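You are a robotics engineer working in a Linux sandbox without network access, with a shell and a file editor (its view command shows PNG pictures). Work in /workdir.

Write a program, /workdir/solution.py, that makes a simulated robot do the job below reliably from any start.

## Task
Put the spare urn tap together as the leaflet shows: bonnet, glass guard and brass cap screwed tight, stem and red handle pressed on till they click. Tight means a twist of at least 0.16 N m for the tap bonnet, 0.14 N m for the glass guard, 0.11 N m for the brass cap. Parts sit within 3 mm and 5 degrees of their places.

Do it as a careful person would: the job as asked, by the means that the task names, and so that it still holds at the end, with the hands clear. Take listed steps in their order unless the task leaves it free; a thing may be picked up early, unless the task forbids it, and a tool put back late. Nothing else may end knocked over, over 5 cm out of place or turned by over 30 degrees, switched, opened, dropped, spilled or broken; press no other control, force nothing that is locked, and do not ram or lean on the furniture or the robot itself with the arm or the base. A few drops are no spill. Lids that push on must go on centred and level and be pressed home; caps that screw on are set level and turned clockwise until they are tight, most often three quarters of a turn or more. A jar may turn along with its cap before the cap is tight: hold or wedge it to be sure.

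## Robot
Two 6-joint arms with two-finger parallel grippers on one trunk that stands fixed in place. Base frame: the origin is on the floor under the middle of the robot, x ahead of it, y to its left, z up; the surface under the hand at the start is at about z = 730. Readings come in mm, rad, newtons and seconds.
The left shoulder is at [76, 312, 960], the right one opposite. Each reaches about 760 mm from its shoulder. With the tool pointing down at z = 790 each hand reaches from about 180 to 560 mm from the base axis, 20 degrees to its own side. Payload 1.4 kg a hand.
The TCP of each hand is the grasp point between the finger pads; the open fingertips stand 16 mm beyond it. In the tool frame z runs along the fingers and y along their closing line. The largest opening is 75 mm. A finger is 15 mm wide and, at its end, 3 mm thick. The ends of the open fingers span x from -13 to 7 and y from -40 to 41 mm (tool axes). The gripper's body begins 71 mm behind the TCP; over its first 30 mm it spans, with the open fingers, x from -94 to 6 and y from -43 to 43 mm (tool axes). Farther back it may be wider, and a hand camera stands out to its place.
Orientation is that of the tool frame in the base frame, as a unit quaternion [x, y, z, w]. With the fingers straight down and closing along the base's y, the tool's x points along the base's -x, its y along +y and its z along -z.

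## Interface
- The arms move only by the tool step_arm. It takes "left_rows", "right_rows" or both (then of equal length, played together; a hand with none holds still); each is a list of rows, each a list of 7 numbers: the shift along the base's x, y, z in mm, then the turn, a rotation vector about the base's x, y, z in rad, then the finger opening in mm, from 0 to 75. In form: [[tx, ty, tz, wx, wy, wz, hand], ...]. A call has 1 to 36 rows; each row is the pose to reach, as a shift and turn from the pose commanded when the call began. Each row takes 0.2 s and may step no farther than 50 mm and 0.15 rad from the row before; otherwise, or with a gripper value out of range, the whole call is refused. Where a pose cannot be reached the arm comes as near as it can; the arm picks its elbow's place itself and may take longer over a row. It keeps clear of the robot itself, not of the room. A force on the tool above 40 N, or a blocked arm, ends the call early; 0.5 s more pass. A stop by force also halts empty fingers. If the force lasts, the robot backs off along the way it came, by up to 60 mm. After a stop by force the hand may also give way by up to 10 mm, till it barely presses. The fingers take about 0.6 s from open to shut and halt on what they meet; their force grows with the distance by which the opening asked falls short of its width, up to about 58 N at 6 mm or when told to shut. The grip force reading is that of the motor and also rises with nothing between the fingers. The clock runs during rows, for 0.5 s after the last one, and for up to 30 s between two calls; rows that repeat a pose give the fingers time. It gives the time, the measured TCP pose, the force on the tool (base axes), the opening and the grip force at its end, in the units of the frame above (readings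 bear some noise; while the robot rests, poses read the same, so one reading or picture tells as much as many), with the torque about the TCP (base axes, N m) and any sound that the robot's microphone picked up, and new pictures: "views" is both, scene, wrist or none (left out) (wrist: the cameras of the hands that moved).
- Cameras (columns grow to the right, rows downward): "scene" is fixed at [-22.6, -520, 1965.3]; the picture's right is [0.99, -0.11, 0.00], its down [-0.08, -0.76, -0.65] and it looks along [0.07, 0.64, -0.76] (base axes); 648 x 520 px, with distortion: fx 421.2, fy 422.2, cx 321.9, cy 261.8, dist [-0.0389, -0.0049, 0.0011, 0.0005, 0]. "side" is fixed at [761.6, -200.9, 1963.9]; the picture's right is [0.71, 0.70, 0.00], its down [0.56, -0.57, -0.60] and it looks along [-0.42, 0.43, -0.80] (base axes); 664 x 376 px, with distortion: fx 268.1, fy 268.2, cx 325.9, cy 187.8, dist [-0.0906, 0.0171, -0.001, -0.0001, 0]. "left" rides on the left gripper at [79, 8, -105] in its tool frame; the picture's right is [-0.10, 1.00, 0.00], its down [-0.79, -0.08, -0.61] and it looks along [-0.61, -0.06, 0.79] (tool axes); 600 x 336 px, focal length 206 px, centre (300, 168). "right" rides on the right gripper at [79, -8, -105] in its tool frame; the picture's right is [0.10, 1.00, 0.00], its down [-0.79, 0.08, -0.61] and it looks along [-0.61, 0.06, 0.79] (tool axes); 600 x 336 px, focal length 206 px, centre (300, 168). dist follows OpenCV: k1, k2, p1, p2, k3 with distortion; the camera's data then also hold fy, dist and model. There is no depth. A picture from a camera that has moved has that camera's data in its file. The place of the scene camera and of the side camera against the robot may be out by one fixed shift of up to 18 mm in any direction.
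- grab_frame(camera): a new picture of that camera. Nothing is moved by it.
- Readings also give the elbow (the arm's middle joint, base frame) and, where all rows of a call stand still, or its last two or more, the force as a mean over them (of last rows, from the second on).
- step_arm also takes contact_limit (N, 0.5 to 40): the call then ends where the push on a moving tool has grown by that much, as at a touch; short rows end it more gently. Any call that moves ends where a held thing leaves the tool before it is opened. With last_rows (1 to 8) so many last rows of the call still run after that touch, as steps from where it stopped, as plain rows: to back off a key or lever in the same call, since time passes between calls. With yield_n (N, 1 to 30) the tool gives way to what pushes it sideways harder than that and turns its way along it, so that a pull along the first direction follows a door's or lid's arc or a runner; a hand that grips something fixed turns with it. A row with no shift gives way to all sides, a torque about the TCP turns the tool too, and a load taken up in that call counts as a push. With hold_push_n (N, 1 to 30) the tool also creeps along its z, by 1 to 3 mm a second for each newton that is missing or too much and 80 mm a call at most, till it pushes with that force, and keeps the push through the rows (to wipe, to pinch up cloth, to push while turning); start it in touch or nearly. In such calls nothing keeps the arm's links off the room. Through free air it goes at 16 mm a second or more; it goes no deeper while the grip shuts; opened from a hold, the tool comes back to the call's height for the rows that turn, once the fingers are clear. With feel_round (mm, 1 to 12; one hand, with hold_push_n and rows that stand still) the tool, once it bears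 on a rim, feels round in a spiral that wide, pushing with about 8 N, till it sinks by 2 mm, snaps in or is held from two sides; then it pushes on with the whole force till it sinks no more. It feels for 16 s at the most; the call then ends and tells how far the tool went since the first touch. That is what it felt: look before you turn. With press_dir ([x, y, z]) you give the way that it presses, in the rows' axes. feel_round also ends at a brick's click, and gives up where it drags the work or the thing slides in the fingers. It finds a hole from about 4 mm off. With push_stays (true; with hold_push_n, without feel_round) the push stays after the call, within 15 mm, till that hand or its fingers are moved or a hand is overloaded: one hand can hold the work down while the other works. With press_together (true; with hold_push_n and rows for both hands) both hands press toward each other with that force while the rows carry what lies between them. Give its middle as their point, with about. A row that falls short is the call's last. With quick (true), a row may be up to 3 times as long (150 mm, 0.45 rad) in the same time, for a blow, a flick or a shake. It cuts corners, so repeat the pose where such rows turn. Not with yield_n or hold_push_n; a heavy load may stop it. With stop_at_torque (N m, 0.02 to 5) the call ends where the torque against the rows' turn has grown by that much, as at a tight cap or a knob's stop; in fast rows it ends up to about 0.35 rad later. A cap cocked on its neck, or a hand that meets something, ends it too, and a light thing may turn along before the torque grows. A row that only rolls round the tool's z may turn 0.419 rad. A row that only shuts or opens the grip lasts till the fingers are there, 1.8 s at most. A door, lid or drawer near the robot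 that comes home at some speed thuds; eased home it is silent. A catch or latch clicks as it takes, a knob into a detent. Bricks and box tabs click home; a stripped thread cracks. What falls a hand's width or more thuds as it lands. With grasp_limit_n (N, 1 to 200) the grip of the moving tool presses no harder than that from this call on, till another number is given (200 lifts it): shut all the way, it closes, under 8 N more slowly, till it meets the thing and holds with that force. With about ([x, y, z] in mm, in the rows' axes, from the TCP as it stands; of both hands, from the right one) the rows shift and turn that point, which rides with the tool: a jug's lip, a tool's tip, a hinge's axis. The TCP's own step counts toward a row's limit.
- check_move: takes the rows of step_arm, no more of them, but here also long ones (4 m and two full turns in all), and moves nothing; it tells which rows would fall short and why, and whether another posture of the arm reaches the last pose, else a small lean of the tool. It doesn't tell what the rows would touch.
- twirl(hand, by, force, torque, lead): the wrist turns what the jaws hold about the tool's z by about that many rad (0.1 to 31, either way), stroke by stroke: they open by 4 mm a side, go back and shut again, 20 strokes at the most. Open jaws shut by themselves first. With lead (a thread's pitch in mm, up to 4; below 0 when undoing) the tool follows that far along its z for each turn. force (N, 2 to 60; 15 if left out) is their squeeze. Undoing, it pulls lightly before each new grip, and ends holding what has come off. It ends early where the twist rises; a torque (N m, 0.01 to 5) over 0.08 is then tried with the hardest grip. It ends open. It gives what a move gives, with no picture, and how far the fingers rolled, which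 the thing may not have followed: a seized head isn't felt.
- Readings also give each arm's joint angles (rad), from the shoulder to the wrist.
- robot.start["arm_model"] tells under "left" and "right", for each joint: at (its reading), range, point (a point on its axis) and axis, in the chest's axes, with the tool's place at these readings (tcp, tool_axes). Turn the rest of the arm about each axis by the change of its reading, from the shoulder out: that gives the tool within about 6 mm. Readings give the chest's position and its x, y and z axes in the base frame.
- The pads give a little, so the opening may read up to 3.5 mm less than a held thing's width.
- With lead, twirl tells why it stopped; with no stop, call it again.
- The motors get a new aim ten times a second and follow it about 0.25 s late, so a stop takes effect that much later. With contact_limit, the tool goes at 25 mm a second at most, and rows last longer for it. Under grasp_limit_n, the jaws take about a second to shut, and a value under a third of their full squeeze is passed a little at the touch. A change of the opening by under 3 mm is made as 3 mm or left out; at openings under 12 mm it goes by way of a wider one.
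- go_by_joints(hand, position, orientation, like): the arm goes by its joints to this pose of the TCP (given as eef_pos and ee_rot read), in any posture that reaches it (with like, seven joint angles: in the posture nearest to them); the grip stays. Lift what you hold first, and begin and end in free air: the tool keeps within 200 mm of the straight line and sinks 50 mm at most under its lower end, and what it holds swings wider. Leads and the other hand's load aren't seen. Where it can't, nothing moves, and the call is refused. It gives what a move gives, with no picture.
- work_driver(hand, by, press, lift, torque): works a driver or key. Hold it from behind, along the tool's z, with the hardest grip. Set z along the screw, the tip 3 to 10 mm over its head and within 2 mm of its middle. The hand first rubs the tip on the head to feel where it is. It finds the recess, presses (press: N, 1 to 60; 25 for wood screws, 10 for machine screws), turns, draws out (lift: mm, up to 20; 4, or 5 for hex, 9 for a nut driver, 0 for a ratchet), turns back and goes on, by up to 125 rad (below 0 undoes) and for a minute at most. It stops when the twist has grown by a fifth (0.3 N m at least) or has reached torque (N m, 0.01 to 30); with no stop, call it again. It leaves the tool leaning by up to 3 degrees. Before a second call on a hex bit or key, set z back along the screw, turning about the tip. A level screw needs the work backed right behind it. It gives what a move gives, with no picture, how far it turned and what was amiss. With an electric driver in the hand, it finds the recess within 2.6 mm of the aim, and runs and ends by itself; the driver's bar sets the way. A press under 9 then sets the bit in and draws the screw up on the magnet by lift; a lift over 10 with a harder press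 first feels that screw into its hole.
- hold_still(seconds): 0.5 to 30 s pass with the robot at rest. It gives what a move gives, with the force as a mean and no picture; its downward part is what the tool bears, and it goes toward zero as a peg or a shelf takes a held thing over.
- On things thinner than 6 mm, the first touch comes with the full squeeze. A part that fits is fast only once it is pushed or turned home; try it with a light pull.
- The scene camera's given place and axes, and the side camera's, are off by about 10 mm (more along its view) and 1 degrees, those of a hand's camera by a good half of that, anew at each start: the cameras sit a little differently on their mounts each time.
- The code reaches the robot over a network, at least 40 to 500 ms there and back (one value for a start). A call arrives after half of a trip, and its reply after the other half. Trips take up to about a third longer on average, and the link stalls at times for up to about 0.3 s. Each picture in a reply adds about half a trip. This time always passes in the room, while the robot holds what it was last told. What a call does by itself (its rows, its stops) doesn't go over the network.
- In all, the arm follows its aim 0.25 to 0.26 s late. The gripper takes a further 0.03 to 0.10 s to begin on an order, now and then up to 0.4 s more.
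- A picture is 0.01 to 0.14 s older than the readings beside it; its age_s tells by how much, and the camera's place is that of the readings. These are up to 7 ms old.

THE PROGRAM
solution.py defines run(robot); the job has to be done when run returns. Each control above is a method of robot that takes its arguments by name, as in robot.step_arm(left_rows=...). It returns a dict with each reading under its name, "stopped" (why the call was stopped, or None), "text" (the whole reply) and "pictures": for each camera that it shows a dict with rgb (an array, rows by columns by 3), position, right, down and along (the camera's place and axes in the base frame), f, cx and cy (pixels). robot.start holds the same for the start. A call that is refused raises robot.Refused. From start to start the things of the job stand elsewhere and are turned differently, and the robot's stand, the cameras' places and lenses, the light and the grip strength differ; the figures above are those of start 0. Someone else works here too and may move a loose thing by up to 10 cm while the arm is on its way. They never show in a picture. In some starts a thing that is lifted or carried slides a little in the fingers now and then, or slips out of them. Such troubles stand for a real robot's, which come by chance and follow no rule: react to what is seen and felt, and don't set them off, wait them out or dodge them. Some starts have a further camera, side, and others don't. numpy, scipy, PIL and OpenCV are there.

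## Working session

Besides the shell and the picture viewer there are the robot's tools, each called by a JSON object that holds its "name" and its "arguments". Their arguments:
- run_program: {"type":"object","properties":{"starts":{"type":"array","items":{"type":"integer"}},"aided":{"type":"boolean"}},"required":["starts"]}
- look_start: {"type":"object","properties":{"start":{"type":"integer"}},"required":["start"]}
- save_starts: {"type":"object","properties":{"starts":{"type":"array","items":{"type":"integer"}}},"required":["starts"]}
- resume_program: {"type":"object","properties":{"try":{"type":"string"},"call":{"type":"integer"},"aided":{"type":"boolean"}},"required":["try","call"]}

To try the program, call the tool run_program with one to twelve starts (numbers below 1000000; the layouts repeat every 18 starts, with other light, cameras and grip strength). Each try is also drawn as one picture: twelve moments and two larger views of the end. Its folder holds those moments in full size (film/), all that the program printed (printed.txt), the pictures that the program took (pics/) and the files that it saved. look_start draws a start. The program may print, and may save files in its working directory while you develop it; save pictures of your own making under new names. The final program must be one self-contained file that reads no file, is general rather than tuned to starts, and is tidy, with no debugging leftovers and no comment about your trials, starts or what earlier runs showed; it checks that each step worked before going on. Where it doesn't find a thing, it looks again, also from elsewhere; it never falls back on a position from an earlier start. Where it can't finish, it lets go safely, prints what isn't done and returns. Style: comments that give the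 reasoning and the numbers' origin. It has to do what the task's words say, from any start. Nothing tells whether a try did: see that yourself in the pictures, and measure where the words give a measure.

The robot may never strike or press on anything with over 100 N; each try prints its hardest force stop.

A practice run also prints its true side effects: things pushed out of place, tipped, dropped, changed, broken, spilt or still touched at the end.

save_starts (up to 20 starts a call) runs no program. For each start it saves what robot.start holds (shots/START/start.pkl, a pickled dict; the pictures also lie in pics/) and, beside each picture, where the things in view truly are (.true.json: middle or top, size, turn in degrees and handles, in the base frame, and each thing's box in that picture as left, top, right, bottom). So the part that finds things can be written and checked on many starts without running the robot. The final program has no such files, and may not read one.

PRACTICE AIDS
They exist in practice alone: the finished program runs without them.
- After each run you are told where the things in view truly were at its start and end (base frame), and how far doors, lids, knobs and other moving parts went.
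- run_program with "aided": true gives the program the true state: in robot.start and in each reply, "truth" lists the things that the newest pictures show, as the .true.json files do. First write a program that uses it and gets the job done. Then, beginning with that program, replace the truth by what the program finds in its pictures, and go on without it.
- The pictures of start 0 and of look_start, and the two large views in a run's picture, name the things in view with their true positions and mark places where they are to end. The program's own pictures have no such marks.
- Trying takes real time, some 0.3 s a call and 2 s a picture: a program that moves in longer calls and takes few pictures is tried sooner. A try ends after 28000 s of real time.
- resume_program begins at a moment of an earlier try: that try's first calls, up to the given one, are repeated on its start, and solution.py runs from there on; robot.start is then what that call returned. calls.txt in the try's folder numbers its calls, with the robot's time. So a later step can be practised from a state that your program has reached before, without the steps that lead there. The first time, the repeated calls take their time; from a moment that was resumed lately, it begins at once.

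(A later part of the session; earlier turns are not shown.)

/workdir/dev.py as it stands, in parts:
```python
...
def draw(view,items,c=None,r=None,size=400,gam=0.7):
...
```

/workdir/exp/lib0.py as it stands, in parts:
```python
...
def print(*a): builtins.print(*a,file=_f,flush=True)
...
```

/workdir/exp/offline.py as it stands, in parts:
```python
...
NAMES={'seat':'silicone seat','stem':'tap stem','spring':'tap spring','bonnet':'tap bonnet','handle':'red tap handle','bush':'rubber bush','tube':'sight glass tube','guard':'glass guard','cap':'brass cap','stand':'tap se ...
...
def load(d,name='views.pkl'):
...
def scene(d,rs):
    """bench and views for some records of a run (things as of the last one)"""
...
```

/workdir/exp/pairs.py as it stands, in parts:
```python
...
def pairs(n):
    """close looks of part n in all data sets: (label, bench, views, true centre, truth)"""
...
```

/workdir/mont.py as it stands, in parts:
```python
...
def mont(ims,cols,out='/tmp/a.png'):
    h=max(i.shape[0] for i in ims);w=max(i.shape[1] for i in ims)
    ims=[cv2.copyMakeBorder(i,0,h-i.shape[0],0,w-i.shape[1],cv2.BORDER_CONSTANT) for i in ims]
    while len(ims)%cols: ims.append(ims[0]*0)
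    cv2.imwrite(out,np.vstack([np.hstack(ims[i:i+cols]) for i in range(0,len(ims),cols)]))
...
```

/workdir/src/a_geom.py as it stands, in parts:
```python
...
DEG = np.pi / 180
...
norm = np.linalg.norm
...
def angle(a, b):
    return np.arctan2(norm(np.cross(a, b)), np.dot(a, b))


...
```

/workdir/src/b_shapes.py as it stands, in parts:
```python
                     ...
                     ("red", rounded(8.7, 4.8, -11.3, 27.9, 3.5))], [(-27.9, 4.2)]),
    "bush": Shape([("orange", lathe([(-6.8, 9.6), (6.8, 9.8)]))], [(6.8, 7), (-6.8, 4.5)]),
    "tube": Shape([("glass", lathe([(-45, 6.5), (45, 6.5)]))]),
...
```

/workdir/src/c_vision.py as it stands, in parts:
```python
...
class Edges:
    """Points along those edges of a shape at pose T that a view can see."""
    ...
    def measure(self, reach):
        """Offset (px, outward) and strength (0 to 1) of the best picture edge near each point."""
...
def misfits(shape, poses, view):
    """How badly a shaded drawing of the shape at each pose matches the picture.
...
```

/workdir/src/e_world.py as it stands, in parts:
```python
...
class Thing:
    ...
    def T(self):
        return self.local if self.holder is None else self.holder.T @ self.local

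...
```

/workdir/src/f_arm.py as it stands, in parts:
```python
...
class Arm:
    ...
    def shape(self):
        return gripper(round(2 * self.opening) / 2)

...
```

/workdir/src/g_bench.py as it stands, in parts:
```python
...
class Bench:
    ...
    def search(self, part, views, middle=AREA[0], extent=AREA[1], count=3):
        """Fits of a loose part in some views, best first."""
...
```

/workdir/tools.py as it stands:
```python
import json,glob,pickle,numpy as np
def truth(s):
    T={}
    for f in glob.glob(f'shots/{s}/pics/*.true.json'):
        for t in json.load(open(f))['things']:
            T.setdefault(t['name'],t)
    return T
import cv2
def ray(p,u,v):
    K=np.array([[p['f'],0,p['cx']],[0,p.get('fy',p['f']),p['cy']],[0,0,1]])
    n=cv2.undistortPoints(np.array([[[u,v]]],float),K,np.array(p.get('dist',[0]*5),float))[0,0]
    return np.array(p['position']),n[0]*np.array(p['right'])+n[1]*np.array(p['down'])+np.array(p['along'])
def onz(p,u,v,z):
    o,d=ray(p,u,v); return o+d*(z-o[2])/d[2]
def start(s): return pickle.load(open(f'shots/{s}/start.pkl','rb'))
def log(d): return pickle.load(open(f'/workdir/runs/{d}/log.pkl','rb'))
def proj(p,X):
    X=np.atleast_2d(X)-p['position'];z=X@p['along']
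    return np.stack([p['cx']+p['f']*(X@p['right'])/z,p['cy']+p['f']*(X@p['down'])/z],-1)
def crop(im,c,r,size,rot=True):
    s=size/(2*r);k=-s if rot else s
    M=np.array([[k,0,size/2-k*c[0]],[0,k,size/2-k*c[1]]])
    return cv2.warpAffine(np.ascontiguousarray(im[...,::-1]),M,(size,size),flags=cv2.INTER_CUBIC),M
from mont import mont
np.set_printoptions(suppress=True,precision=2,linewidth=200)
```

```bash
cd /workdir && cat src/i_find.py src/j_handle.py exp/devlib.py exp/e6.py exp/e7.py exp/brief.py build.sh
```

```text
# ----------------------------------------------------------------------------------------------
# Finding the stand and the parts
# ----------------------------------------------------------------------------------------------
def home(arm):
    return pose([270, arm.sign * 380, 930], facing(0))


def go(arm, T, opening=None):
    """Travels, after sending the other arm home if it is in the way."""
    other = arm.bench.other(arm)
    bodies = other.body(other.T)
    if min(arm.apart(P, bodies) for P in arm.sweep(arm.T, T)[2:] + [T]) < 25 and not other.load:
        other.travel(home(other))
    arm.travel(T, opening)


def peek(arm, point, distance, azimuth, tilt):
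    """A look at a point, from farther off or leaning more than asked where that is needed."""
    bench = arm.bench
    tools = (bench.viewpoint(arm, np.array(point), distance + back, azimuth * DEG,
                             (tilt + more) * DEG)
             for back in range(0, 100, 15) for more in range(0, 45, 5))
    for T in tools:
        if arm.room(T) > 0.1 and arm.clearance(T, arm.opening, bench.obstacles()) > 25:
            go(arm, T)
            break
    return bench.look(arm)


def survey(bench):
    """Finds the fixtures, and then the parts, in a round of pictures by each hand."""
    for arm in bench.arms:
        arm.play(arm.sweep(arm.aim, home(arm)))
        for opening in (75, 20):
            arm.grip(opening)
            bench.calibrate(arm)
        arm.grip(0)
    for arm, board in zip(bench.arms, bench.boards):
        side = arm.sign
        for x, y in ((540, 110), (540, 240), (480, 20), (600, 180)):
            if not (board.known and bench.stand.known):
                view = peek(arm, (x, side * y, TABLE), 400, -side * 15, 15)
                board.known or bench.find_board(view, side)
                bench.stand.known or bench.find_stand(view)
        if not (board.known and bench.stand.known):
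            raise Trouble("the stand or a board is not in sight")
        if board.shape is BOARDS[1]:  # the tube stands tall in its cup
            bench.parts["tube"].put(board.T @ pose(TUBE_CUP + 45 * Z), spread(1, 2))
        for x, y, azimuth in ((60, 50, 20), (-60, 50, 15), (-60, -50, -15), (60, -50, -15),
                              (0, 0, 0)):
            peek(arm, board.place + [x, side * y, 0], 230, side * azimuth, 5 + x / 5)
        peek(arm, bench.stand.place + 20 * Z, 300, -side * 35, 15)
        peek(arm, bench.stand.place + 40 * Z, 240, -side * 50, 40)
        arm.travel(home(arm))
    # What is easy to tell goes first, so that it isn't taken for something else.
    for name in ("handle", "bush", "cap", "bonnet", "seat", "stem", "guard", "tube", "spring"):
        part = bench.parts[name]
        fits = bench.search(part, bench.views)
        part.leads = [fit.T[:3, 3] for fit in fits]
        if fits and fits[0].support > 0.3 and not part.known:
            part.put(fits[0].T, spread(2, 5))


def close_looks(bench, part, middle):
    """Two pictures of a place from near by, with lines of sight well apart."""
    arm = min(bench.arms, key=lambda arm: norm(arm.chain.base - middle) + 1e3 * len(arm.load))
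    reach = min(part.shape.radius, 25)
    points = middle + box((-reach, reach), (-reach, reach), (5,))
    views = []

    def merit(sights):
        steep = np.exp(-((sights[:, 2] + 0.75) / 0.3) ** 2)  # some 50 degrees down
        return steep * np.prod([ramp(1 - sights @ unit(middle - view.T[:3, 3]), -0.02, 0.35)
                                for view in views], axis=0)

    for _ in range(2):
        T = bench.vantage(arm, points, merit, (150, 180, 220, 280), [part])
        if T is not None:
            go(arm, T)
            views.append(bench.look(arm))
    return views


def locate(bench, part):
    """Makes sure of where a loose part is and which way round."""
    leads, tried = [part.place] * part.known + part.leads, []
    while leads and len(tried) < 6:
        middle = leads.pop(0)
        if any(norm(middle - place) < 20 for place in tried):
            continue
        tried.append(middle)
        part.known = False
        views = close_looks(bench, part, middle)
        fits = bench.search(part, views, middle[:2], (40, 40))
        if fits and fits[0].support > 0.5:
            part.put(fits[0].T, spread(2, 5))
            for view in views:
                bench.sight(view, part)
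            return
        leads = [fit.T[:3, 3] for fit in bench.search(part, views, middle[:2], (150, 150))[:1]
                 if fit.support > 0.3] + leads
    raise Trouble(f"the {part.name} is not in sight")
# ----------------------------------------------------------------------------------------------
# Taking, laying down and fitting parts
# ----------------------------------------------------------------------------------------------
def slack(arm, shift, rotation):
    """The doubt of a part between the pads, which leave it free only in their own plane."""
    return spread([shift, 0.1, shift], rotation * np.array([0.15, 1, 0.15]), arm.T[:3, :3])


def take(bench, part, grasp, T, squeeze):
    """Takes a loose part, looking again and again on the way, as it may be moved meanwhile."""
    arm, planned = grasp.arm, part.T
    pad = carry(inv(planned), carry(T, grasp.held[:3, 3] * 0))

    def goal(back):
        R = swing(planned[:3, 2], part.T[:3, 2]) @ T[:3, :3]
        return pose(part.place - R @ grasp.held[:3, 3], R) @ pose(-back * Z)

    def check():
        part.loosen(spread(0.7, 1.5))
        if not bench.sight(bench.look(arm), part, 0.35).good:
            raise Trouble(f"the {part.name} is not where it was")

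    go(arm, goal(50), grasp.opening)
    check()
    arm.slide(goal(20), step=10)
    check()
    arm.glide(goal(0), step=5)
    check()
    arm.glide(goal(0))
    arm.grip(0, squeeze)
    if abs(arm.opening + 1 - grasp.width) > 4:
        arm.grip(grasp.opening)
        arm.slide(goal(50))
        raise Trouble(f"the fingers missed the {part.name}")
    held = inv(arm.T) @ part.T
    held[:3, :3] = swing(held[:3, 2], held[:3, 2] * [1, 0, 1]) @ held[:3, :3]
    held[1, 3] = 0
    part.put(arm.T @ held, slack(arm, 1.5, 4), arm)
    arm.slide(shifted(arm.T, 35 * Z), step=8)
    inspect(bench, arm, part)


def inspect(bench, arm, part):
    """Looks at how the part sits in the hand."""
    part.loosen(slack(arm, 1.5, 4))
    if not bench.sight(bench.look(arm), part, 0.3).good:
        raise Trouble(f"the {part.name} is not in the hand as it should be")


def let_go(arm, part, opening, holder=None):
    """Opens the hand and draws it back along the fingers."""
    part.put(part.T, spread(1, 2), holder)
    arm.grip(opening)
    arm.slide(arm.T @ pose(-45 * Z), step=10)


def lay(bench, part, grasp, T):
    """Sets the part down on the table."""
    arm = grasp.arm
    go(arm, shifted(T, 20 * Z))
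    inspect(bench, arm, part)
    above = carry(part.T, part.shape.corners)[:, 2].min() - TABLE
    arm.glide(shifted(arm.T, -(above + 1.5) * Z), step=4)
    let_go(arm, part, grasp.opening)


class Fitting:
    """Brings a part that is in the hand down onto its neck, with both hands' cameras watching."""

    def __init__(self, bench, step, grasp, T):
        self.bench, self.step, self.grasp, self.axes = bench, step, grasp, T[:3, :3]
        self.part, self.arm = bench.parts[step.name], grasp.arm
        self.observer = None

    @property
    def height(self):
        return self.part.place[2] - self.bench.stand.place[2]

    def gate(self, number):
        """A gate's place, and the height of the part's middle as it gets there."""
        name, point, meets = self.step.gates[number]
        place = carry(self.bench.thing(name).T, point)
        return place, place[2] - self.bench.stand.place[2] - meets

    def tool(self, height, over):
        """The tool's pose with the part upright at this height, over that point."""
        held = self.part.local
        R = swing(self.axes @ held[:3, 2], self.bench.stand.T[:3, 2]) @ self.axes
        return pose([*over[:2], self.bench.stand.place[2] + height] - R @ held[:3, 3], R)

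    def post_observer(self, place):
        """The hand's own camera can't tell distance well; the other one looks from the side."""
        bench, other = self.bench, self.bench.other(self.arm)
        own = unit((place - self.arm.camera.place) * [1, 1, 0])
        points = place + lathe([(-3, 8), (10, 8), (20, 8)], sides=4)

        def merit(sights):
            return abs(np.cross(own, sights)[:, 2]) * np.exp(-((sights[:, 2] + 0.45) / 0.5) ** 2)

        other.grip(0)
        T = bench.vantage(other, points, merit, (150, 180, 220, 280),
                          [bench.thing(gate[0]) for gate in self.step.gates])
        if T is not None:
            other.travel(T)
            self.observer = other

    def watch(self, shift=0.5):
        bench = self.bench
        self.part.loosen(slack(self.arm, shift, 2 * shift))
        for arm in filter(None, (self.arm, self.observer)):
            view = bench.look(arm)
            for thing in [bench.thing(name) for name, _, _ in self.step.gates] + [self.part]:
                if thing is not bench.stand:
                    view.fits[thing] = bench.sight(view, thing, 0.3)

    def approach(self):
        place, _ = self.gate(0)
        top = place[2] - self.bench.stand.place[2] - self.part.shape.corners[:, 2].min()
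        go(self.arm, self.tool(top + 20, place))
        inspect(self.bench, self.arm, self.part)
        self.arm.slide(self.tool(top + 10, place))
        self.post_observer(place)
        self.watch(1)

    def enter(self, number, until):
        """Passes a gate, and goes on down to a height."""
        arm = self.arm
        place, meets = self.gate(number)
        arm.glide(self.tool(meets + 3, place))
        self.watch()
        place, meets = self.gate(number)
        arm.glide(self.tool(meets + 1, place))
        arm.settle(self.tool(self.height, place), 0.4)
        return arm.glide(self.tool(until, place), step=2)

    def push(self, force):
        """The order that makes the tool press down with this force, where it is."""
        arm = self.arm
        q = arm.chain.solve(arm.aim, strict=False)
        twists = arm.chain.joint_twists(q)[0] / DEG
        wrench = np.r_[-force * Z, np.cross(self.part.place - arm.place, -force * Z)]
        return arm.chain.forward(q + twists.T @ wrench / JOINT_STIFFNESS)[0]
# ---- development only: logging and truth
import pickle, builtins, traceback, time, resource
cv2.setNumThreads(0)
_f=open('out.txt','a')
def say(*a): builtins.print(*a,file=_f,flush=True)
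np.set_printoptions(suppress=True,precision=2,linewidth=200)
TRUTH={};VIEWS=[];B=[];START=[];RECS=[]
NAMES={'seat':'silicone seat','stem':'tap stem','spring':'tap spring','bonnet':'tap bonnet','handle':'red tap handle','bush':'rubber bush','tube':'sight glass tube','guard':'glass guard','cap':'brass cap','stand':'tap service stand'}
class Spy:
    def __init__(s,robot):
        s.robot=robot;s.start=robot.start;s.Refused=robot.Refused;s.n=0;s.tr(robot.start)
    def tr(s,r):
        for t in r.get('truth',[]) or []:
            o=TRUTH.get(t['name'])
            if o and norm(np.array(o['centre'])-t['centre'])>4 and not any(NAMES[p.name]==t['name'] for a in (B[0].arms if B else []) for p in a.load): say('    TRUTH moved',t['name'],o['centre'],t['centre'],'tilt',t['tilt'])
            TRUTH[t['name']]=t
    def __getattr__(s,name):
        def f(**k):
            r=getattr(s.robot,name)(**k);s.n+=1;s.last=r
            if name!='grab_frame':
                h=k.get('hand') or ('left' if 'left_rows' in k else 'right');rows=k.get(h+'_rows')
                opt={a:(np.round(b,2).tolist() if not isinstance(b,str) else b) for a,b in k.items() if not a.endswith('_rows') and a!='hand'}
                extra=[l for l in r['text'].split('\n') if l and not l.startswith(('left_','right_','time_s','chest')) and 'joints allow' not in l]
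                say(f'  #{s.n} t{r["time_s"]:.0f} {name[:4]} {h[0]}',(len(rows),np.round(rows[-1],1).tolist()) if rows else '',opt or '','p',np.array(r[h+'_eef_pos']),'F',np.array(r[h+'_force']),'T',np.array(r[h+'_torque']),'op',r[h+'_opening'],r[h+'_grasp_force'],r['stopped'] or '',extra or '',lag(h,k,r))
            s.tr(r);return r
        return f
def lag(h,k,r):
    if not B or h+'_rows' not in k: return ''
    a=B[0].arms[h=='right'];t=twist_to(moved(a.aim,np.array(k[h+'_rows'][-1][:6])),read_pose(r,h));return 'lag '+str((t*[1,1,1,57,57,57]).round(1))
def tru(n):
    t=TRUTH.get(NAMES[n]);return t and (t['centre'],t['yaw'],t['tilt'])
def show(T): return f'{T[:3,3].round(1)} z{T[:3,2].round(2)} yaw{heading(T[:3,0])/DEG:.1f}'
def keep(view,name,items=(),c=None,r=60,size=400):
    im=np.clip(255*(np.maximum(view.image,0)/1.35)**0.7,0,255).astype('uint8')[...,::-1].copy()
    if c is None: s=size/600*1.5;M=np.array([[-s,0,599*s],[0,-s,335*s]]);wh=(int(600*s),int(336*s))
    else:
        d=norm(c-view.T[:3,3]);s=size/2/(r*view.f/d);u=view.project(c);M=np.array([[-s,0,size/2+s*u[0]],[0,-s,size/2+s*u[1]]]);wh=(size,size)
    o=cv2.warpAffine(im,M,wh,flags=cv2.INTER_CUBIC)
    for shape,T in items:
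        e=Edges(shape,T,view,120 if shape is not STAND else 600)
        for uv,ou in zip(e.uv,e.outer):
            x,y=np.round(M@[uv[0],uv[1],1]).astype(int)
            if 0<=x<o.shape[1] and 0<=y<o.shape[0]: o[y:y+2,x:x+2]=(0,255,0) if ou else (255,0,255)
    VIEWS.append(name);cv2.imwrite(f'v{name}.jpg',o)
def run(robot):
    t0=time.time();START.append({k:v for k,v in robot.start.items()})
    try: main(Spy(robot))
    except Exception: say(traceback.format_exc());builtins.print(traceback.format_exc()[-200:])
    say('real',round(time.time()-t0),'cpu',round(time.process_time()),'MB',resource.getrusage(0).ru_maxrss//1000)
    if B: refresh(B[0]);pickle.dump(RECS,open('recs.pkl','wb'))
def refresh(b):
    for v in b.views:
        if hasattr(v,'rec') and (v.rec['n']>=b.robot.n-12 or b.robot.n<60):
            v.rec['T']=v.camera.T;v.rec['things']={t.name+str(k)*(t.name=='board'):(t.T,t.holder is b.stand) for k,t in enumerate([*b.boards,b.stand,*b.parts.values()]) if t.known}
_bi=Bench.__init__
def _b(self,robot): _bi(self,robot);B.append(self)
Bench.__init__=_b
_snap=Bench.snap
def _s(self,arm):
    refresh(self);v=_snap(self,arm);v.n=self.robot.n;v.side=arm.side;o=self.other(arm);p=self.robot.last['pictures'][arm.side]
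    v.rec=dict(n=v.n,side=arm.side,pic={k:p[k] for k in('f','cx','cy')},T=v.T,truth=dict(TRUTH),hands=[(round(2*arm.opening)/2,v.hands[0][1]),(round(o.opening),v.hands[1][1])],tag='',things={});RECS.append(v.rec);return v
Bench.snap=_s
def checkpoint(b,name):
    th=b.world.things;ix=lambda h:None if h is None else ('a',b.arms.index(h)) if h in b.arms else ('t',th.index(h))
    D=dict(n=b.robot.n,mean=b.world.mean,cov=b.world.cov,things=[(t.name,t.slot,t.local,t.known,ix(t.holder),getattr(t,'leads',[])) for t in th],arms=[(a.aim,a.reading,a.ordered) for a in b.arms],start=START[0],views=[th.index(v.camera) for v in b.views],truth=TRUTH)
    pickle.dump(D,open(f'ck_{name}.pkl','wb'));say('CHECKPOINT',name,'call',b.robot.n)
def restore(robot,path):
    D=pickle.load(open(path,'rb'));now=robot.start;robot.start=D['start'];b=Bench(robot);th=b.world.things;robot.n=D['n'];TRUTH.update(D['truth']);START[0]=D['start']
    while len(th)<len(D['things']): Thing(b.world,'view',None)
    for t,(name,slot,local,known,h,leads) in zip(th,D['things']):
        t.slot,t.local,t.known,t.leads=slot,local,known,leads;t.holder=None if h is None else b.arms[h[1]] if h[0]=='a' else th[h[1]]
    b.world.mean,b.world.cov=D['mean'],D['cov']
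    for a,(aim,reading,ordered) in zip(b.arms,D['arms']): a.aim,a.reading,a.ordered=aim,reading,ordered;a.note(now)
    for k in D['views']:
        v=View(D['start']['pictures']['left'],th[k].T);v.camera=th[k];v.hands=[];b.views.append(v)
    return b
_sight=Bench.sight
def _si(self,view,thing,*a,**k):
    T0=thing.T;f=_sight(self,view,thing,*a,**k)
    if thing.name in PARTS:
        say(f'    sight {view.side[0]} {thing.name} sup{f.support:.2f} seen{f.seen:.2f}','' if f.good else 'BAD','moved',(twist_to(T0,thing.T)*[1,1,1,57,57,57]).round(1),'err',err(self,thing))
        self.stage(view);keep(view,f'{view.n:04d}{view.side[0]}_{thing.name}{f.support:.2f}',[(thing.shape,thing.T)]+[(STAND,self.stand.T)]*bool(norm(thing.place-self.stand.place)<230),thing.place,thing.shape.radius+22,300)
    return f
Bench.sight=_si
def err(b,thing):
    t=TRUTH.get(NAMES[thing.name]);s=TRUTH.get(NAMES['stand'])
    if not t or not s: return ''
    return f"{(thing.place-carry(b.stand.T,[0,3,46])+s['centre']-t['centre']).round(1)} tilt{angle(thing.T[:3,2],Z)/DEG:.0f}:{t['tilt']} z{t['centre'][2]-730:.0f}"
def fetch(b,st):
    part=b.parts[st.name]
    for attempt in range(6):
        try:
            locate(b,part);say('located',show(part.T),err(b,part))
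            pl=Plan(b,st);g,T=pl.take();say('plan',g.arm.side,'alpha',np.arctan2(-g.held[0,2],-g.held[2,2])/DEG,g.held[:3,3],'cost',pl.cost,'w',g.width)
            take(b,part,g,T,st.squeeze)
        except Trouble as e: say('TROUBLE',e);continue
        g=Grasp(g.arm,part.local,g.width);c,T=pl.fitting(g);c2,T2=pl.leave(g);say('fit cost',c,'leave',c2)
        if c<c2+1: return pl,g,T
        lay(b,part,g,T2)
    raise Trouble('no')
def main(robot):
    b=Bench(robot);survey(b);dumpviews(b);say([(n,err(b,p) if p.known else None) for n,p in b.parts.items()])
    checkpoint(b,'survey')
    st=STEPS[0];pl,g,T=fetch(b,st);f=Fitting(b,st,g,T);f.approach();ok=f.enter(0,pl.lowest(g));say('entered',ok,f.height,pl.lowest(g));f.watch()
    let_go(g.arm,f.part,g.opening,b.stand);f.part.put(pl.at_height(st.home),spread([.3,.3,2],1),b.stand)
    for a in b.arms: b.sight(b.look(a),f.part)
    checkpoint(b,'seat')
    st=STEPS[1];pl,g,T=fetch(b,st);f=Fitting(b,st,g,T);f.approach();ok=f.enter(0,st.home);say('entered',ok,f.height);f.watch()
    checkpoint(b,'stem_in');a=g.arm
    base=a.aim
    for F in (3,6,9,12,16,20,25,30):
        a.aim,now=base,a.aim;P=f.push(F);a.aim=now;r=a.play(line(a.aim,P,4,.03));say('push',F,f.height)
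        if 'click' in r['text'] or r['stopped']: break
    f.watch();a.play(line(a.aim,a.reading,4,.03));let_go(a,f.part,g.opening,b.stand)
    for a in b.arms: b.sight(b.look(a),f.part)
    checkpoint(b,'stem');dumpviews(b,'views2.pkl',[v for v in ALL[16:]])
def main(robot):
    b=Bench(robot);survey(b);say([(n,err(b,p) if p.known else None) for n,p in b.parts.items()])
    groups=[]
    for n,p in b.parts.items():
        if NAMES[n] not in TRUTH: say('no truth',n);continue
        for k in range(2):
            c=np.array(TRUTH[NAMES[n]]['centre'])+carry(b.stand.T,[0,3,46])-TRUTH[NAMES['stand']]['centre']
            was=p.known;p.known=False;vs=close_looks(b,p,c+np.random.randn(3)*[2,2,1]);p.known=was
            c2=np.array(TRUTH[NAMES[n]]['centre'])+carry(b.stand.T,[0,3,46])-TRUTH[NAMES['stand']]['centre']
            if norm(c2-c)<10: break
            say('MOVED',n,c,c2)
        fits=b.search(p,vs,c2[:2],(40,40))
        if fits and norm(fits[0].T[:3,3]-c2)<8: p.put(fits[0].T,spread(2,5))
        say(n,[round(float(f.support),2) for f in fits[:3]],err(b,p))
        if n in('seat','bush') and p.known:
            ax=p.T[:3,2];arm=b.arms[n=='bush']
            for s in (1,-1):
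                if s*ax[2]<-0.5: continue
                T=b.vantage(arm,p.place+box((-9,9),(-9,9),(5,)),lambda S:ramp(-s*S@ax,0.2,1),(130,150,180,220),[p])
                if T is not None: go(arm,T);vs.append(b.look(arm))
        for v in vs: v.rec['tag']=n
import sys,re
# brief.py run [from] [to] : log without the step lines (only those with contact / stops)
L=open(f'/workdir/runs/{sys.argv[1]}/out.txt').read().split('\n');a=int(sys.argv[2]) if len(sys.argv)>2 else 0;b=int(sys.argv[3]) if len(sys.argv)>3 else 99999;full=len(sys.argv)>4;n=0
for l in L:
    m=re.match(r'  #(\d+)',l)
    if m: n=int(m.group(1))
    if not a<=n<=b: continue
    l=re.sub(r'\[ +','[',re.sub(r' +',' ',l)).replace(' ]',']').replace('-0.0,','0,').replace(' 0.0,',' 0,').replace(', ',',')
    if m and not full:
        F=[float(x) for x in re.search(r'F \[(.*?)\]',l).group(1).split()];T=[float(x) for x in re.search(r'T \[(.*?)\]',l).group(1).split()]
        if abs(F[2])<3.5 and max(map(abs,T))<0.3 and "['" not in l and re.search(r'op \S+ \S+ (lag|$)',l): continue
    print((f'{n} ' if not m else '')+l[:230])
#!/bin/bash
# ./build.sh exp/eN.py  -> experiment;   ./build.sh -> final
cd /workdir
if [ -n "$1" ]; then for f in src/[a-y]_*.py exp/devlib.py "$@"; do cat $f; echo; echo; done > solution.py
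else for f in src/*.py; do cat $f; echo; echo; done | sed -e :a -e '/^\n*$/{$d;N;ba' -e '}' > solution.py; fi
python3 -m py_compile solution.py
```

```bash
cd /workdir && ls runs | tr '\n' ' ' && ls pics shots/0 shots/0/pics runs/010_start* | head -60 && cat shots/0/pics/*scene*.true.json | head -c 3000; cat exp/offline.py exp/t_close.py exp/pairs.py
```

```text
002_start0 003_start0 003_start13 003_start2 003_start4 003_start7 003_start9 004_start0 005_start0 006_start0 007_start1 007_start10 007_start11 007_start13 007_start14 007_start15 007_start16 007_start2 007_start3 007_start5 007_start6 007_start8 008_start3 008_start5 008_start8 009_start10 009_start13 009_start14 009_start15 009_start2 009_start31 009_start4 009_start7 009_start8 009_start9 010_start10 010_start13 010_start14 010_start4 010_start7 010_start9 pics:

runs/010_start10:
calls.txt
film
film.png
out.txt
pics
printed.txt
recs.pkl
solution.py

runs/010_start13:
calls.txt
film
film.png
out.txt
pics
printed.txt
recs.pkl
solution.py

runs/010_start14:
calls.txt
film
film.png
out.txt
pics
printed.txt
recs.pkl
solution.py

runs/010_start4:
calls.txt
film
film.png
out.txt
pics
printed.txt
recs.pkl
solution.py

runs/010_start7:
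calls.txt
film
film.png
out.txt
pics
printed.txt
recs.pkl
solution.py

runs/010_start9:
calls.txt
film
film.png
out.txt
pics
printed.txt
recs.pkl
{"time_s": 0.0, "things": [{"name": "tap service stand", "centre": [517.0, 15.0, 776.0], "size": [140.0, 128.0, 92.0], "yaw": 4.0, "tilt": 0, "foot_top_z": [730.0, 822.0], "box": [439, 352, 496, 403]}, {"name": "silicone seat", "centre": [557.0, 214.0, 752.0], "size": [21.0, 21.0, 28.0], "yaw": 139.0, "tilt": 0, "foot_top_z": [738.0, 766.0], "box": [456, 317, 464, 327]}, {"name": "tap spring", "centre": [608.0, 313.0, 746.0], "size": [14.0, 14.0, 16.0], "yaw": 50.0, "tilt": 0, "foot_top_z": [738.0, 754.0]}, {"name": "rubber bush", "centre": [430.0, -136.0, 745.0], "size": [20.0, 20.0, 14.0], "yaw": 41.0, "tilt": 0, "foot_top_z": [738.0, 752.0], "box": [451, 425, 459, 433]}, {"name": "sight glass tube", "centre": [473.0, -240.0, 783.0], "size": [13.0, 13.0, 90.0], "yaw": -90.0, "tilt": 0, "foot_top_z": [738.0, 828.0], "box": [480, 452, 493, 466]}, {"name": "tap stem", "centre": [427.0, 319.0, 745.0], "size": [16.0, 16.0, 57.0], "yaw": 25.0, "tilt": 97, "foot_top_z": [734.0, 756.0], "box": [408, 299, 421, 305]}, {"name": "tap bonnet", "centre": [407.0, 168.0, 754.0], "size": [36.0, 36.0, 40.0], "yaw": 125.0, "tilt": 15, "foot_top_z": [730.0, 778.0], "box": [415, 333, 426, 345]}, {"name": "red tap handle", "centre": [570.0, 156.0, 741.0], "size": [18.0, 16.0, 56.0], "yaw": -134.0, "tilt": 84, "foot_top_z": [729.0, 753.0], "box": [459, 332, 476, 345]}, {"name": "glass guard", "centre": [557.0, -122.0, 750.0], "size": [31.0, 31.0, 97.0], "yaw": -45.0, "tilt": 90, "foot_top_z": [735.0, 766.0], "box": [485, 402, 507, 434]}, {"name": "brass cap", "centre": [516.0, -221.0, 746.0], "size": [32.0, 32.0, 16.0], "yaw": 33.0, "tilt": 0, "foot_top_z":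 [738.0, 754.0], "box": [488, 448, 500, 462]}]}exec(open('/workdir/dev.py').read())
NAMES={'seat':'silicone seat','stem':'tap stem','spring':'tap spring','bonnet':'tap bonnet','handle':'red tap handle','bush':'rubber bush','tube':'sight glass tube','guard':'glass guard','cap':'brass cap','stand':'tap service stand'}
class Fake:
    def __init__(s,st): s.start=st
def load(d,name='views.pkl'):
    D=pickle.load(open(f'/workdir/runs/{d}/{name}','rb'));b=Bench(Fake(start(0)))
    b.stand.put(D['stand'],spread(.1,.01))
    for t,T in zip(b.boards,D['boards']): t.put(T,spread(.1,.01))
    vs=[];cache={}
    for e in D['views']:
        v=View(e['pic'],e['T']);v.camera=Thing(b.world,'view',None) if len(vs)<20 else type('C',(),{})()
        if len(vs)<20: v.camera.put(e['T'],spread(.4,.1))
        else: v.camera.T=e['T']
        v.hands=[]
        for so,T in e['hands']:
            k=(len(so),so[0][1].tobytes())
            if k not in cache: cache[k]=Shape(so)
            v.hands.append((cache[k],T))
        v.truth,v.side,v.n,v.tag=e['truth'],e['side'],e['n'],e['tag'];b.stage(v);vs.append(v)
    return b,vs
def offset(b,tr):
    t=tr[NAMES['stand']];return carry(b.stand.T,[0,3,46])-t['centre']
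S7=[1,2,3,5,6,8,10,11,13,14,15,16]
cv2.setNumThreads(0)
def recs(d):
    R=pickle.load(open(f'/workdir/runs/{d}/recs.pkl','rb'));F=sorted((f for f in glob.glob(f'/workdir/runs/{d}/pics/*t.png')),key=lambda f:int(os.path.basename(f).split('_')[0]))
    for e,f in zip(R[::-1],F[::-1]): e['file']=f;assert e['side'] in f,(f,e['side'])
    return R
def scene(d,rs):
    """bench and views for some records of a run (things as of the last one)"""
    b=Bench(Fake(start(0)));vs=[]
    for k,t in enumerate([*b.boards,b.stand,*b.parts.values()]):
        e=rs[-1]['things'].get(t.name+str(k)*(t.name=='board'))
        if e: t.put(e[0],spread(.1,.01))
    for e in rs:
        v=View({**e['pic'],'rgb':cv2.imread(e['file'])[...,::-1]},e['T']);v.camera=Thing(b.world,'view',None);v.camera.put(e['T'],spread(.3,.07))
        v.hands=[(gripper(e['hands'][0][0]),e['hands'][0][1]),(bulk(e['hands'][1][0]),e['hands'][1][1])];v.truth,v.side,v.n,v.tag=e['truth'],e['side'],e['n'],e['tag'];vs.append(b.stage(v))
    return b,vs
exec(open('/workdir/exp/pairs.py').read())
import time
for n in sys.argv[1].split(','):
    ims=[]
    for s,b,V,c,t in pairs(n):
        t0=time.time();p=b.parts[n];F=b.search(p,V,c[:2],(40,40));t1=time.time()
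        F=[f for f in F if f.support>0.6*F[0].support][:5]
        M=np.array([misfits(p.shape,[f.T for f in F],v) for v in V]);M=np.log(M/M.min(1,keepdims=True));m=M.sum(0);k=np.argmin(m)
        print(n,s,'T',t['tilt'],len(V),' | '.join(f"{'*' if j==k else ''}{f.support:.2f} m{m[j]-m[k]:.2f} t{angle(f.T[:3,2],Z)/DEG:.0f} a{angle(f.T[:3,2],F[k].T[:3,2])/DEG:.0f} e{norm(f.T[:3,3]-c):.0f}" for j,f in enumerate(F)),f'{t1-t0:.1f}+{time.time()-t1:.1f}s',flush=True)
        ims+=[draw(v,[(p.shape,F[k].T)],c,p.shape.radius*1.2+5,190) for v in V]
    mont(ims,8,f'/tmp/{n}.png')
exec(open('/workdir/exp/offline.py').read())
def pairs(n):
    """close looks of part n in all data sets: (label, bench, views, true centre, truth)"""
    for s in (2,8,15):
        b,vs=load(f'009_start{s}');V=[v for v in vs if v.tag==n];t=V[-1].truth[NAMES[n]]
        for m,p in b.parts.items():
            if m=='tube' and n!='tube': p.put(b.boards[1].T@pose(TUBE_CUP+45*Z),spread(1,1))
        yield s,b,V,t['centre']+offset(b,V[-1].truth),t
    for s in (4,7,9,10,13,14):
        if s==9 and n in('tube','guard','cap'): continue
        d=f'010_start{s}';b,V=scene(d,[e for e in recs(d) if e['tag']==n]);t=V[-1].truth[NAMES[n]];b.parts[n].known=False
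        yield s,b,V,t['centre']+offset(b,V[-1].truth),t
```

View /workdir/start0/pics/000_scene.png

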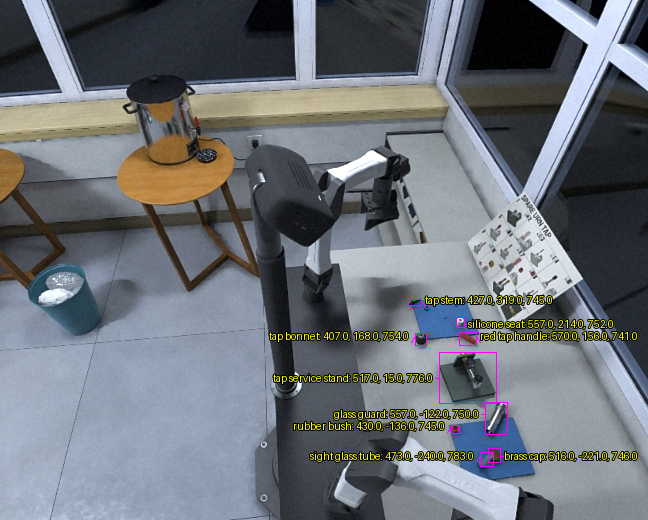

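```bash
cd /workdir && export OMP_NUM_THREADS=1 && cat dev.py | head -40; python3 - <<'E'
exec(open('/workdir/exp/pairs.py').read())
ims=[]
for s,b,V,c,t in pairs('bush'):
    print(s,t['tilt'],len(V))
    if s in (13,4,7): ims+=[draw(v,[],c,17,240) for v in V]
mont(ims,5,'/tmp/a.png')
for s in range(18):
    t=[x for x in json.load(open(glob.glob(f'shots/{s}/pics/*scene.true.json')[0]))['things'] if 'stand' in x['name']]
    print(s,t and (t[0]['centre'],t[0]['yaw']),end='; ')
E
```

```text
# loads the src modules into one namespace for offline work
import glob,sys,os
sys.path.insert(0,'/workdir')
from tools import *
for _f in sorted(glob.glob('/workdir/src/[a-y]_*.py')): exec(compile(open(_f).read(),_f,'exec'))
def draw(view,items,c=None,r=None,size=400,gam=0.7):
    im=np.clip(255*(np.maximum(view.image,0)/1.35)**gam,0,255).astype('uint8')
    if c is None:
        s=size/600;M=np.array([[-s,0,599*s],[0,-s,335*s]]);o=cv2.warpAffine(im[...,::-1].copy(),M,(size,int(336*s)),flags=cv2.INTER_CUBIC)
    else:
        d=(c-view.T[:3,3])@view.T[:3,2];o,M=crop(im,view.project(c),r*view.f/d,size)
    for shape,T in items:
        e=Edges(shape,T,view,500)
        for uv,ou in zip(e.uv,e.outer):
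            x,y=np.round(M@[uv[0],uv[1],1]).astype(int)
            if 0<=x<o.shape[1] and 0<=y<o.shape[0]: o[y:y+1+(size>=380),x:x+1+(size>=380)]=(0,255,0) if ou else (255,0,255)
    return o
def tool_of(r,h): return pose(r[h+'_eef_pos'],Rotation.from_quat(r[h+'_ee_rot']).as_matrix())
def cam_of(c): return pose(c['position'],Rotation.from_matrix(np.array([c['right'],c['down'],c['along']]).T).as_matrix())
def mount_of(r,h): return inv(tool_of(r,h))@cam_of(r['pictures'][h])
def learn(build,th,sig,groups,reaches=(5,3,3,2,2,1.5,1.5,1.5),quiet=False):
    """build(th,arg)->solids ; groups: dicts views=[(view,arg)],prior,doubt,T"""
    keys=[k for k in th if sig.get(k,sig.get('*',0))>0];th0=dict(th);S=np.array([sig.get(k,sig.get('*',0)) for k in keys]);n=len(keys)
    for reach in reaches:
        cache={};A=np.diag(1/S**2);b=np.array([th0[k]-th[k] for k in keys])/S**2;back=[]
        for G in groups:
            K=np.linalg.inv(G['doubt']@G['doubt'].T+1e-9*np.eye(6));H=np.zeros((6+n,6+n));g=np.zeros(6+n);sup=[]
            for view,arg in G['views']:
                if arg not in cache:
                    so=build(th,arg);sh=Shape(so)
                    D=np.stack([(np.vstack([c for _,c in build({**th,k:th[k]+0.01},arg)])-sh.corners)/0.01 for k in keys],-1)
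                    idx=norm(sh.ends[:,:,None]-sh.corners,axis=3).argmin(2);cache[arg]=sh,D,idx
                sh,D,idx=cache[arg];e=Edges(sh,G['T'],view,400,creases=reach<=3 and G.get('creases',True))
                if len(e.uv)<6: continue
                off,st=e.measure(reach);J=e.slopes(G['T'][:3,3]);P=carry(inv(G['T']),e.points)
                d=sh.ends[:,1]-sh.ends[:,0];t=np.clip(((P[:,None]-sh.ends[:,0])*d).sum(2)/(d*d).sum(1),0,1)
                k=norm(sh.ends[:,0]+t[...,None]*d-P[:,None],axis=2).argmin(1);t=t[np.arange(len(k)),k][:,None,None]
                Js=np.einsum('ni,nik->nk',J[:,:3]@G['T'][:3,:3],D[idx[k,0]]*(1-t)+D[idx[k,1]]*t)
                q=(e.uv-view.centre)/view.f
                for nm,col in (('bias',e.outer*1.),('df',(q*e.normals).sum(1)),('k1',view.f*(q*q).sum(1)*(q*e.normals).sum(1))):
2 0 3
8 0 3
15 0 3
4 0 3
7 0 3
9 0 3
10 34 3
13 90 4
14 0 3
0 ([517.0, 15.0, 776.0], 4.0); 1 ([549.0, 43.0, 776.0], 113.0); 2 ([511.0, -40.0, 776.0], -180.0); 3 ([511.0, 105.0, 776.0], 24.0); 4 ([564.0, -69.0, 776.0], 175.0); 5 ([514.0, 127.0, 776.0], 130.0); 6 ([532.0, -25.0, 776.0], -97.0); 7 ([553.0, 37.0, 776.0], 54.0); 8 ([516.0, 39.0, 776.0], -2.0); 9 ([609.0, 86.0, 776.0], 167.0); 10 ([537.0, 27.0, 776.0], 32.0); 11 ([566.0, -42.0, 776.0], -32.0); 12 ([512.0, 83.0, 776.0], -109.0); 13 ([479.0, 35.0, 776.0], -157.0); 14 ([535.0, -2.0, 776.0], -146.0); 15 ([541.0, -78.0, 776.0], -125.0); 16 ([514.0, 47.0, 776.0], -119.0); 17 ([540.0, -18.0, 776.0], -179.0); 
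```

View /tmp/a.png

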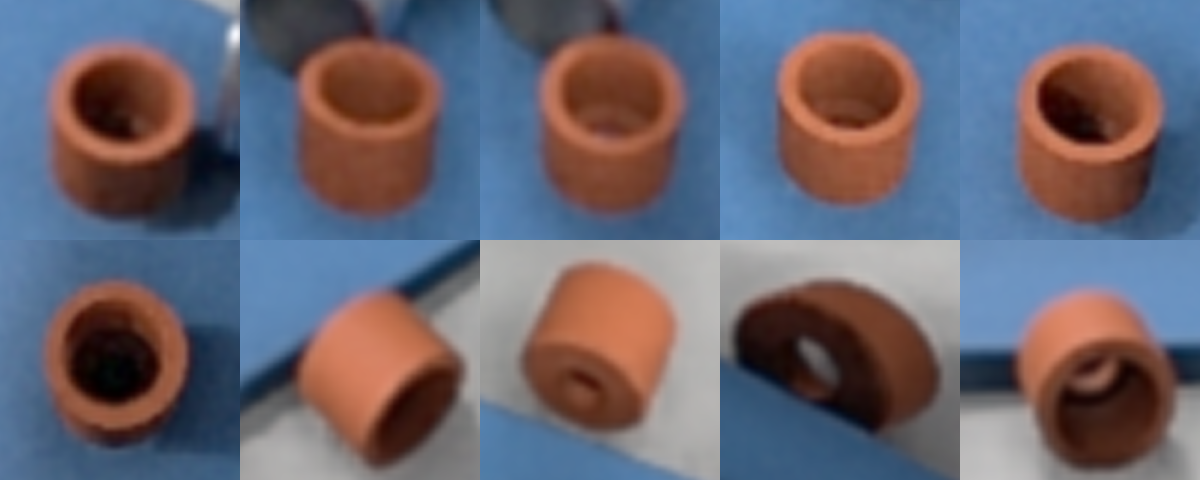

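```bash
cd /workdir && export OMP_NUM_THREADS=1 && sed -i 's/(-6.8, 4.5)\]),/(-6.8, 3.7)]),/' src/b_shapes.py && python3 - <<'E'
exec(open('/workdir/exp/pairs.py').read())
for s,b,V,c,t in pairs('bush'):
    if s!=13: continue
    p=b.parts['bush'];F=b.search(p,V,c[:2],(40,40))
    M=np.array([misfits(p.shape,[f.T for f in F],v) for v in V]);M=np.log(M/M.min(1,keepdims=True))
    for f,m in zip(F,M.T): print(round(f.support,2),(f.T[:3,3]-c).round(1),f.T[:3,2].round(2),m.round(2))
    print([v.truth[NAMES['bush']]['centre'] for v in V])
    mont([draw(v,[(p.shape,f.T)],c,17,200) for f in F[:2] for v in V],4,'/tmp/a.png')
E
```

```text
0.88 [ 1.4 -3.4 -1.2] [-0.02  1.    0.01] [0.   0.14 0.07 0.04]
0.88 [ 1.5 -3.  -1.4] [ 0.02 -1.    0.03] [0.19 0.   0.   0.  ]
0.73 [ 1.3 -3.2 -1.5] [-0.38 -0.25  0.89] [1.23 0.41 0.66 0.45]
0.62 [ 1.4 -3.  -1.3] [-0.91 -0.34 -0.25] [1.02 0.72 0.83 0.61]
0.61 [ 1.3 -3.1 -1.5] [0.9  0.34 0.28] [1.08 0.66 0.83 0.71]
[[518.0, -292.0, 740.0], [518.0, -292.0, 740.0], [518.0, -292.0, 740.0], [518.0, -292.0, 740.0]]
```

```bash
cd /workdir && export OMP_NUM_THREADS=1 && cat > exp/t_close.py <<'E'
exec(open('/workdir/exp/pairs.py').read())
import time
def detail(shape,T,V):
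    got=tot=1e-9
    for v in V:
        e=Edges(shape,T,v,200);m=e.owners>=len(shape.solids)
        if m.sum()<3: continue
        o,s=e.measure(1.5);got+=(s*np.exp(-0.5*(o/0.8)**2))[m].sum()*e.step;tot+=m.sum()*e.step
    return got/tot
for n in sys.argv[1].split(','):
    ims=[]
    for s,b,V,c,t in pairs(n):
        V=V[:2]
        t0=time.time();p=b.parts[n];F=b.search(p,V,c[:2],(40,40));t1=time.time()
        F=[f for f in F if f.support>0.6*F[0].support][:5]
        M=np.array([misfits(p.shape,[f.T for f in F],v) for v in V]);M=np.log(M/M.min(1,keepdims=True));m=M.sum(0);k=np.argmin(m)
        print(n,s,'T',t['tilt'],' | '.join(f"{'*' if j==k else ''}{f.support:.2f} m{m[j]-m[k]:.2f} d{detail(p.shape,f.T,V):.2f} t{angle(f.T[:3,2],Z)/DEG:.0f} a{angle(f.T[:3,2],F[k].T[:3,2])/DEG:.0f} e{norm(f.T[:3,3]-c):.0f}" for j,f in enumerate(F[:3])),flush=True)
        ims+=[draw(v,[(p.shape,F[k].T)],c,p.shape.radius*1.2+5,190) for v in V]
    mont(ims,8,f'/tmp/{n}.png')
E
python3 exp/t_close.py bush,cap & python3 exp/t_close.py seat,guard > /tmp/o2; wait; cat /tmp/o2
```

```text
bush 2 T 0 *0.77 m0.00 d0.44 t3 a0 e2 | 0.75 m1.12 d0.06 t176 a175 e2 | 0.61 m1.71 d0.09 t99 a99 e2
bush 8 T 0 *0.87 m0.00 d0.48 t1 a0 e3 | 0.86 m1.14 d0.09 t178 a179 e3 | 0.76 m1.84 d0.13 t102 a103 e3
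bush 15 T 0 *0.80 m0.00 d0.48 t2 a0 e3 | 0.77 m1.35 d0.07 t177 a178 e3 | 0.58 m1.93 d0.13 t105 a105 e3
bush 4 T 0 *0.82 m0.00 d0.49 t1 a0 e1 | 0.81 m1.11 d0.07 t178 a179 e1 | 0.69 m1.93 d0.10 t70 a71 e1
bush 7 T 0 *0.87 m0.00 d0.46 t1 a0 e2 | 0.86 m1.41 d0.06 t178 a179 e2 | 0.68 m2.13 d0.17 t108 a109 e2
bush 9 T 0 *0.85 m0.00 d0.46 t1 a0 e2 | 0.83 m1.22 d0.07 t177 a179 e2 | 0.64 m1.91 d0.15 t101 a101 e1
bush 10 T 34 *0.71 m0.00 d0.31 t35 a0 e3 | 0.70 m0.61 d0.02 t144 a175 e3 | 0.61 m1.26 d0.10 t98 a104 e3
bush 13 T 90 *0.91 m0.00 d0.28 t88 a0 e4 | 0.90 m0.04 d0.13 t89 a177 e4 | 0.76 m1.56 d0.06 t161 a106 e4
bush 14 T 0 *0.88 m0.00 d0.48 t1 a0 e2 | 0.87 m1.20 d0.06 t178 a179 e2 | 0.73 m1.91 d0.12 t98 a100 e2
cap 2 T 24 *0.78 m0.00 d1.00 t23 a0 e3 | 0.74 m0.06 d0.12 t160 a177 e4
cap 8 T 0 0.73 m0.35 d1.00 t2 a176 e3 | *0.68 m0.00 d0.14 t175 a0 e4 | 0.52 m0.97 d0.05 t92 a83 e3
cap 15 T 0 *0.79 m0.00 d1.00 t1 a0 e3 | 0.76 m0.18 d0.08 t175 a177 e4 | 0.59 m1.11 d1.00 t64 a63 e3
cap 4 T 0 0.84 m0.09 d1.00 t1 a174 e2 | *0.83 m0.00 d0.13 t175 a0 e4 | 0.66 m0.94 d0.02 t110 a66 e3
cap 7 T 0 0.83 m0.08 d1.00 t2 a178 e2 | *0.74 m0.00 d0.12 t178 a0 e3 | 0.72 m0.92 d0.04 t108 a71 e3
cap 10 T 0 0.73 m0.62 d1.00 t1 a175 e2 | *0.72 m0.00 d0.11 t176 a0 e3 | 0.50 m0.86 d0.09 t67 a115 e3
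cap 13 T 0 0.66 m0.19 d0.11 t177 a175 e3 | *0.56 m0.00 d1.00 t2 a0 e3 | 0.56 m0.88 d0.03 t107 a105 e3
cap 14 T 23 0.65 m0.21 d1.00 t21 a179 e2 | *0.63 m0.00 d0.08 t160 a0 e3 | 0.54 m1.02 d1.00 t76 a123 e3
seat 2 T 90 *0.45 m0.00 d1.00 t90 a0 e2 | 0.45 m0.75 d0.06 t89 a180 e3 | 0.33 m0.24 d0.00 t101 a167 e1
seat 8 T 90 *0.56 m0.00 d0.11 t93 a0 e3 | 0.52 m0.90 d0.01 t83 a175 e5 | 0.51 m1.17 d1.00 t111 a21 e3
seat 15 T 90 *0.56 m0.00 d0.09 t92 a0 e2 | 0.51 m0.50 d1.00 t92 a176 e4 | 0.40 m1.10 d1.00 t105 a155 e7
seat 4 T 90 *0.61 m0.00 d0.19 t91 a0 e2 | 0.50 m0.65 d1.00 t89 a179 e3 | 0.48 m0.41 d1.00 t84 a174 e5
seat 7 T 90 0.69 m0.73 d1.00 t102 a160 e3 | *0.68 m0.00 d0.00 t94 a0 e3 | 0.64 m1.38 d0.20 t84 a13 e2
seat 9 T 0 *0.72 m0.00 d0.48 t2 a0 e2 | 0.70 m0.64 d1.00 t176 a176 e4 | 0.49 m1.52 d0.02 t68 a69 e3
seat 10 T 0 0.91 m1.33 d1.00 t179 a180 e3 | *0.91 m0.00 d0.48 t1 a0 e2
seat 13 T 0 *0.76 m0.00 d0.43 t0 a0 e2 | 0.75 m0.70 d1.00 t179 a179 e3 | 0.46 m1.55 d1.00 t96 a96 e3
seat 14 T 90 0.55 m0.90 d0.06 t23 a77 e5 | *0.54 m0.00 d0.02 t87 a0 e5 | 0.53 m0.55 d0.00 t114 a156 e4
guard 2 T 98 *0.48 m0.00 d1.00 t98 a0 e3 | 0.39 m0.22 d1.00 t78 a176 e3
guard 8 T 93 *0.34 m0.00 d1.00 t92 a0 e4 | 0.33 m0.12 d1.00 t87 a177 e4 | 0.23 m0.07 d1.00 t87 a5 e3
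guard 15 T 92 *0.55 m0.00 d1.00 t92 a0 e3 | 0.37 m0.20 d1.00 t83 a175 e4
guard 4 T 90 *0.49 m0.00 d1.00 t88 a0 e3 | 0.41 m0.20 d1.00 t89 a176 e5 | 0.35 m0.18 d1.00 t86 a173 e2
guard 7 T 90 *0.70 m0.00 d1.00 t90 a0 e2 | 0.51 m0.19 d1.00 t85 a175 e1
guard 10 T 92 *0.59 m0.00 d1.00 t92 a0 e2 | 0.38 m0.18 d1.00 t87 a179 e2
guard 13 T 92 *0.48 m0.00 d1.00 t91 a0 e5 | 0.39 m0.18 d1.00 t85 a176 e5 | 0.35 m0.19 d1.00 t88 a5 e9
guard 14 T 90 0.39 m0.03 d1.00 t86 a174 e4 | *0.34 m0.00 d1.00 t88 a0 e5 | 0.25 m0.28 d1.00 t83 a171 e4
```

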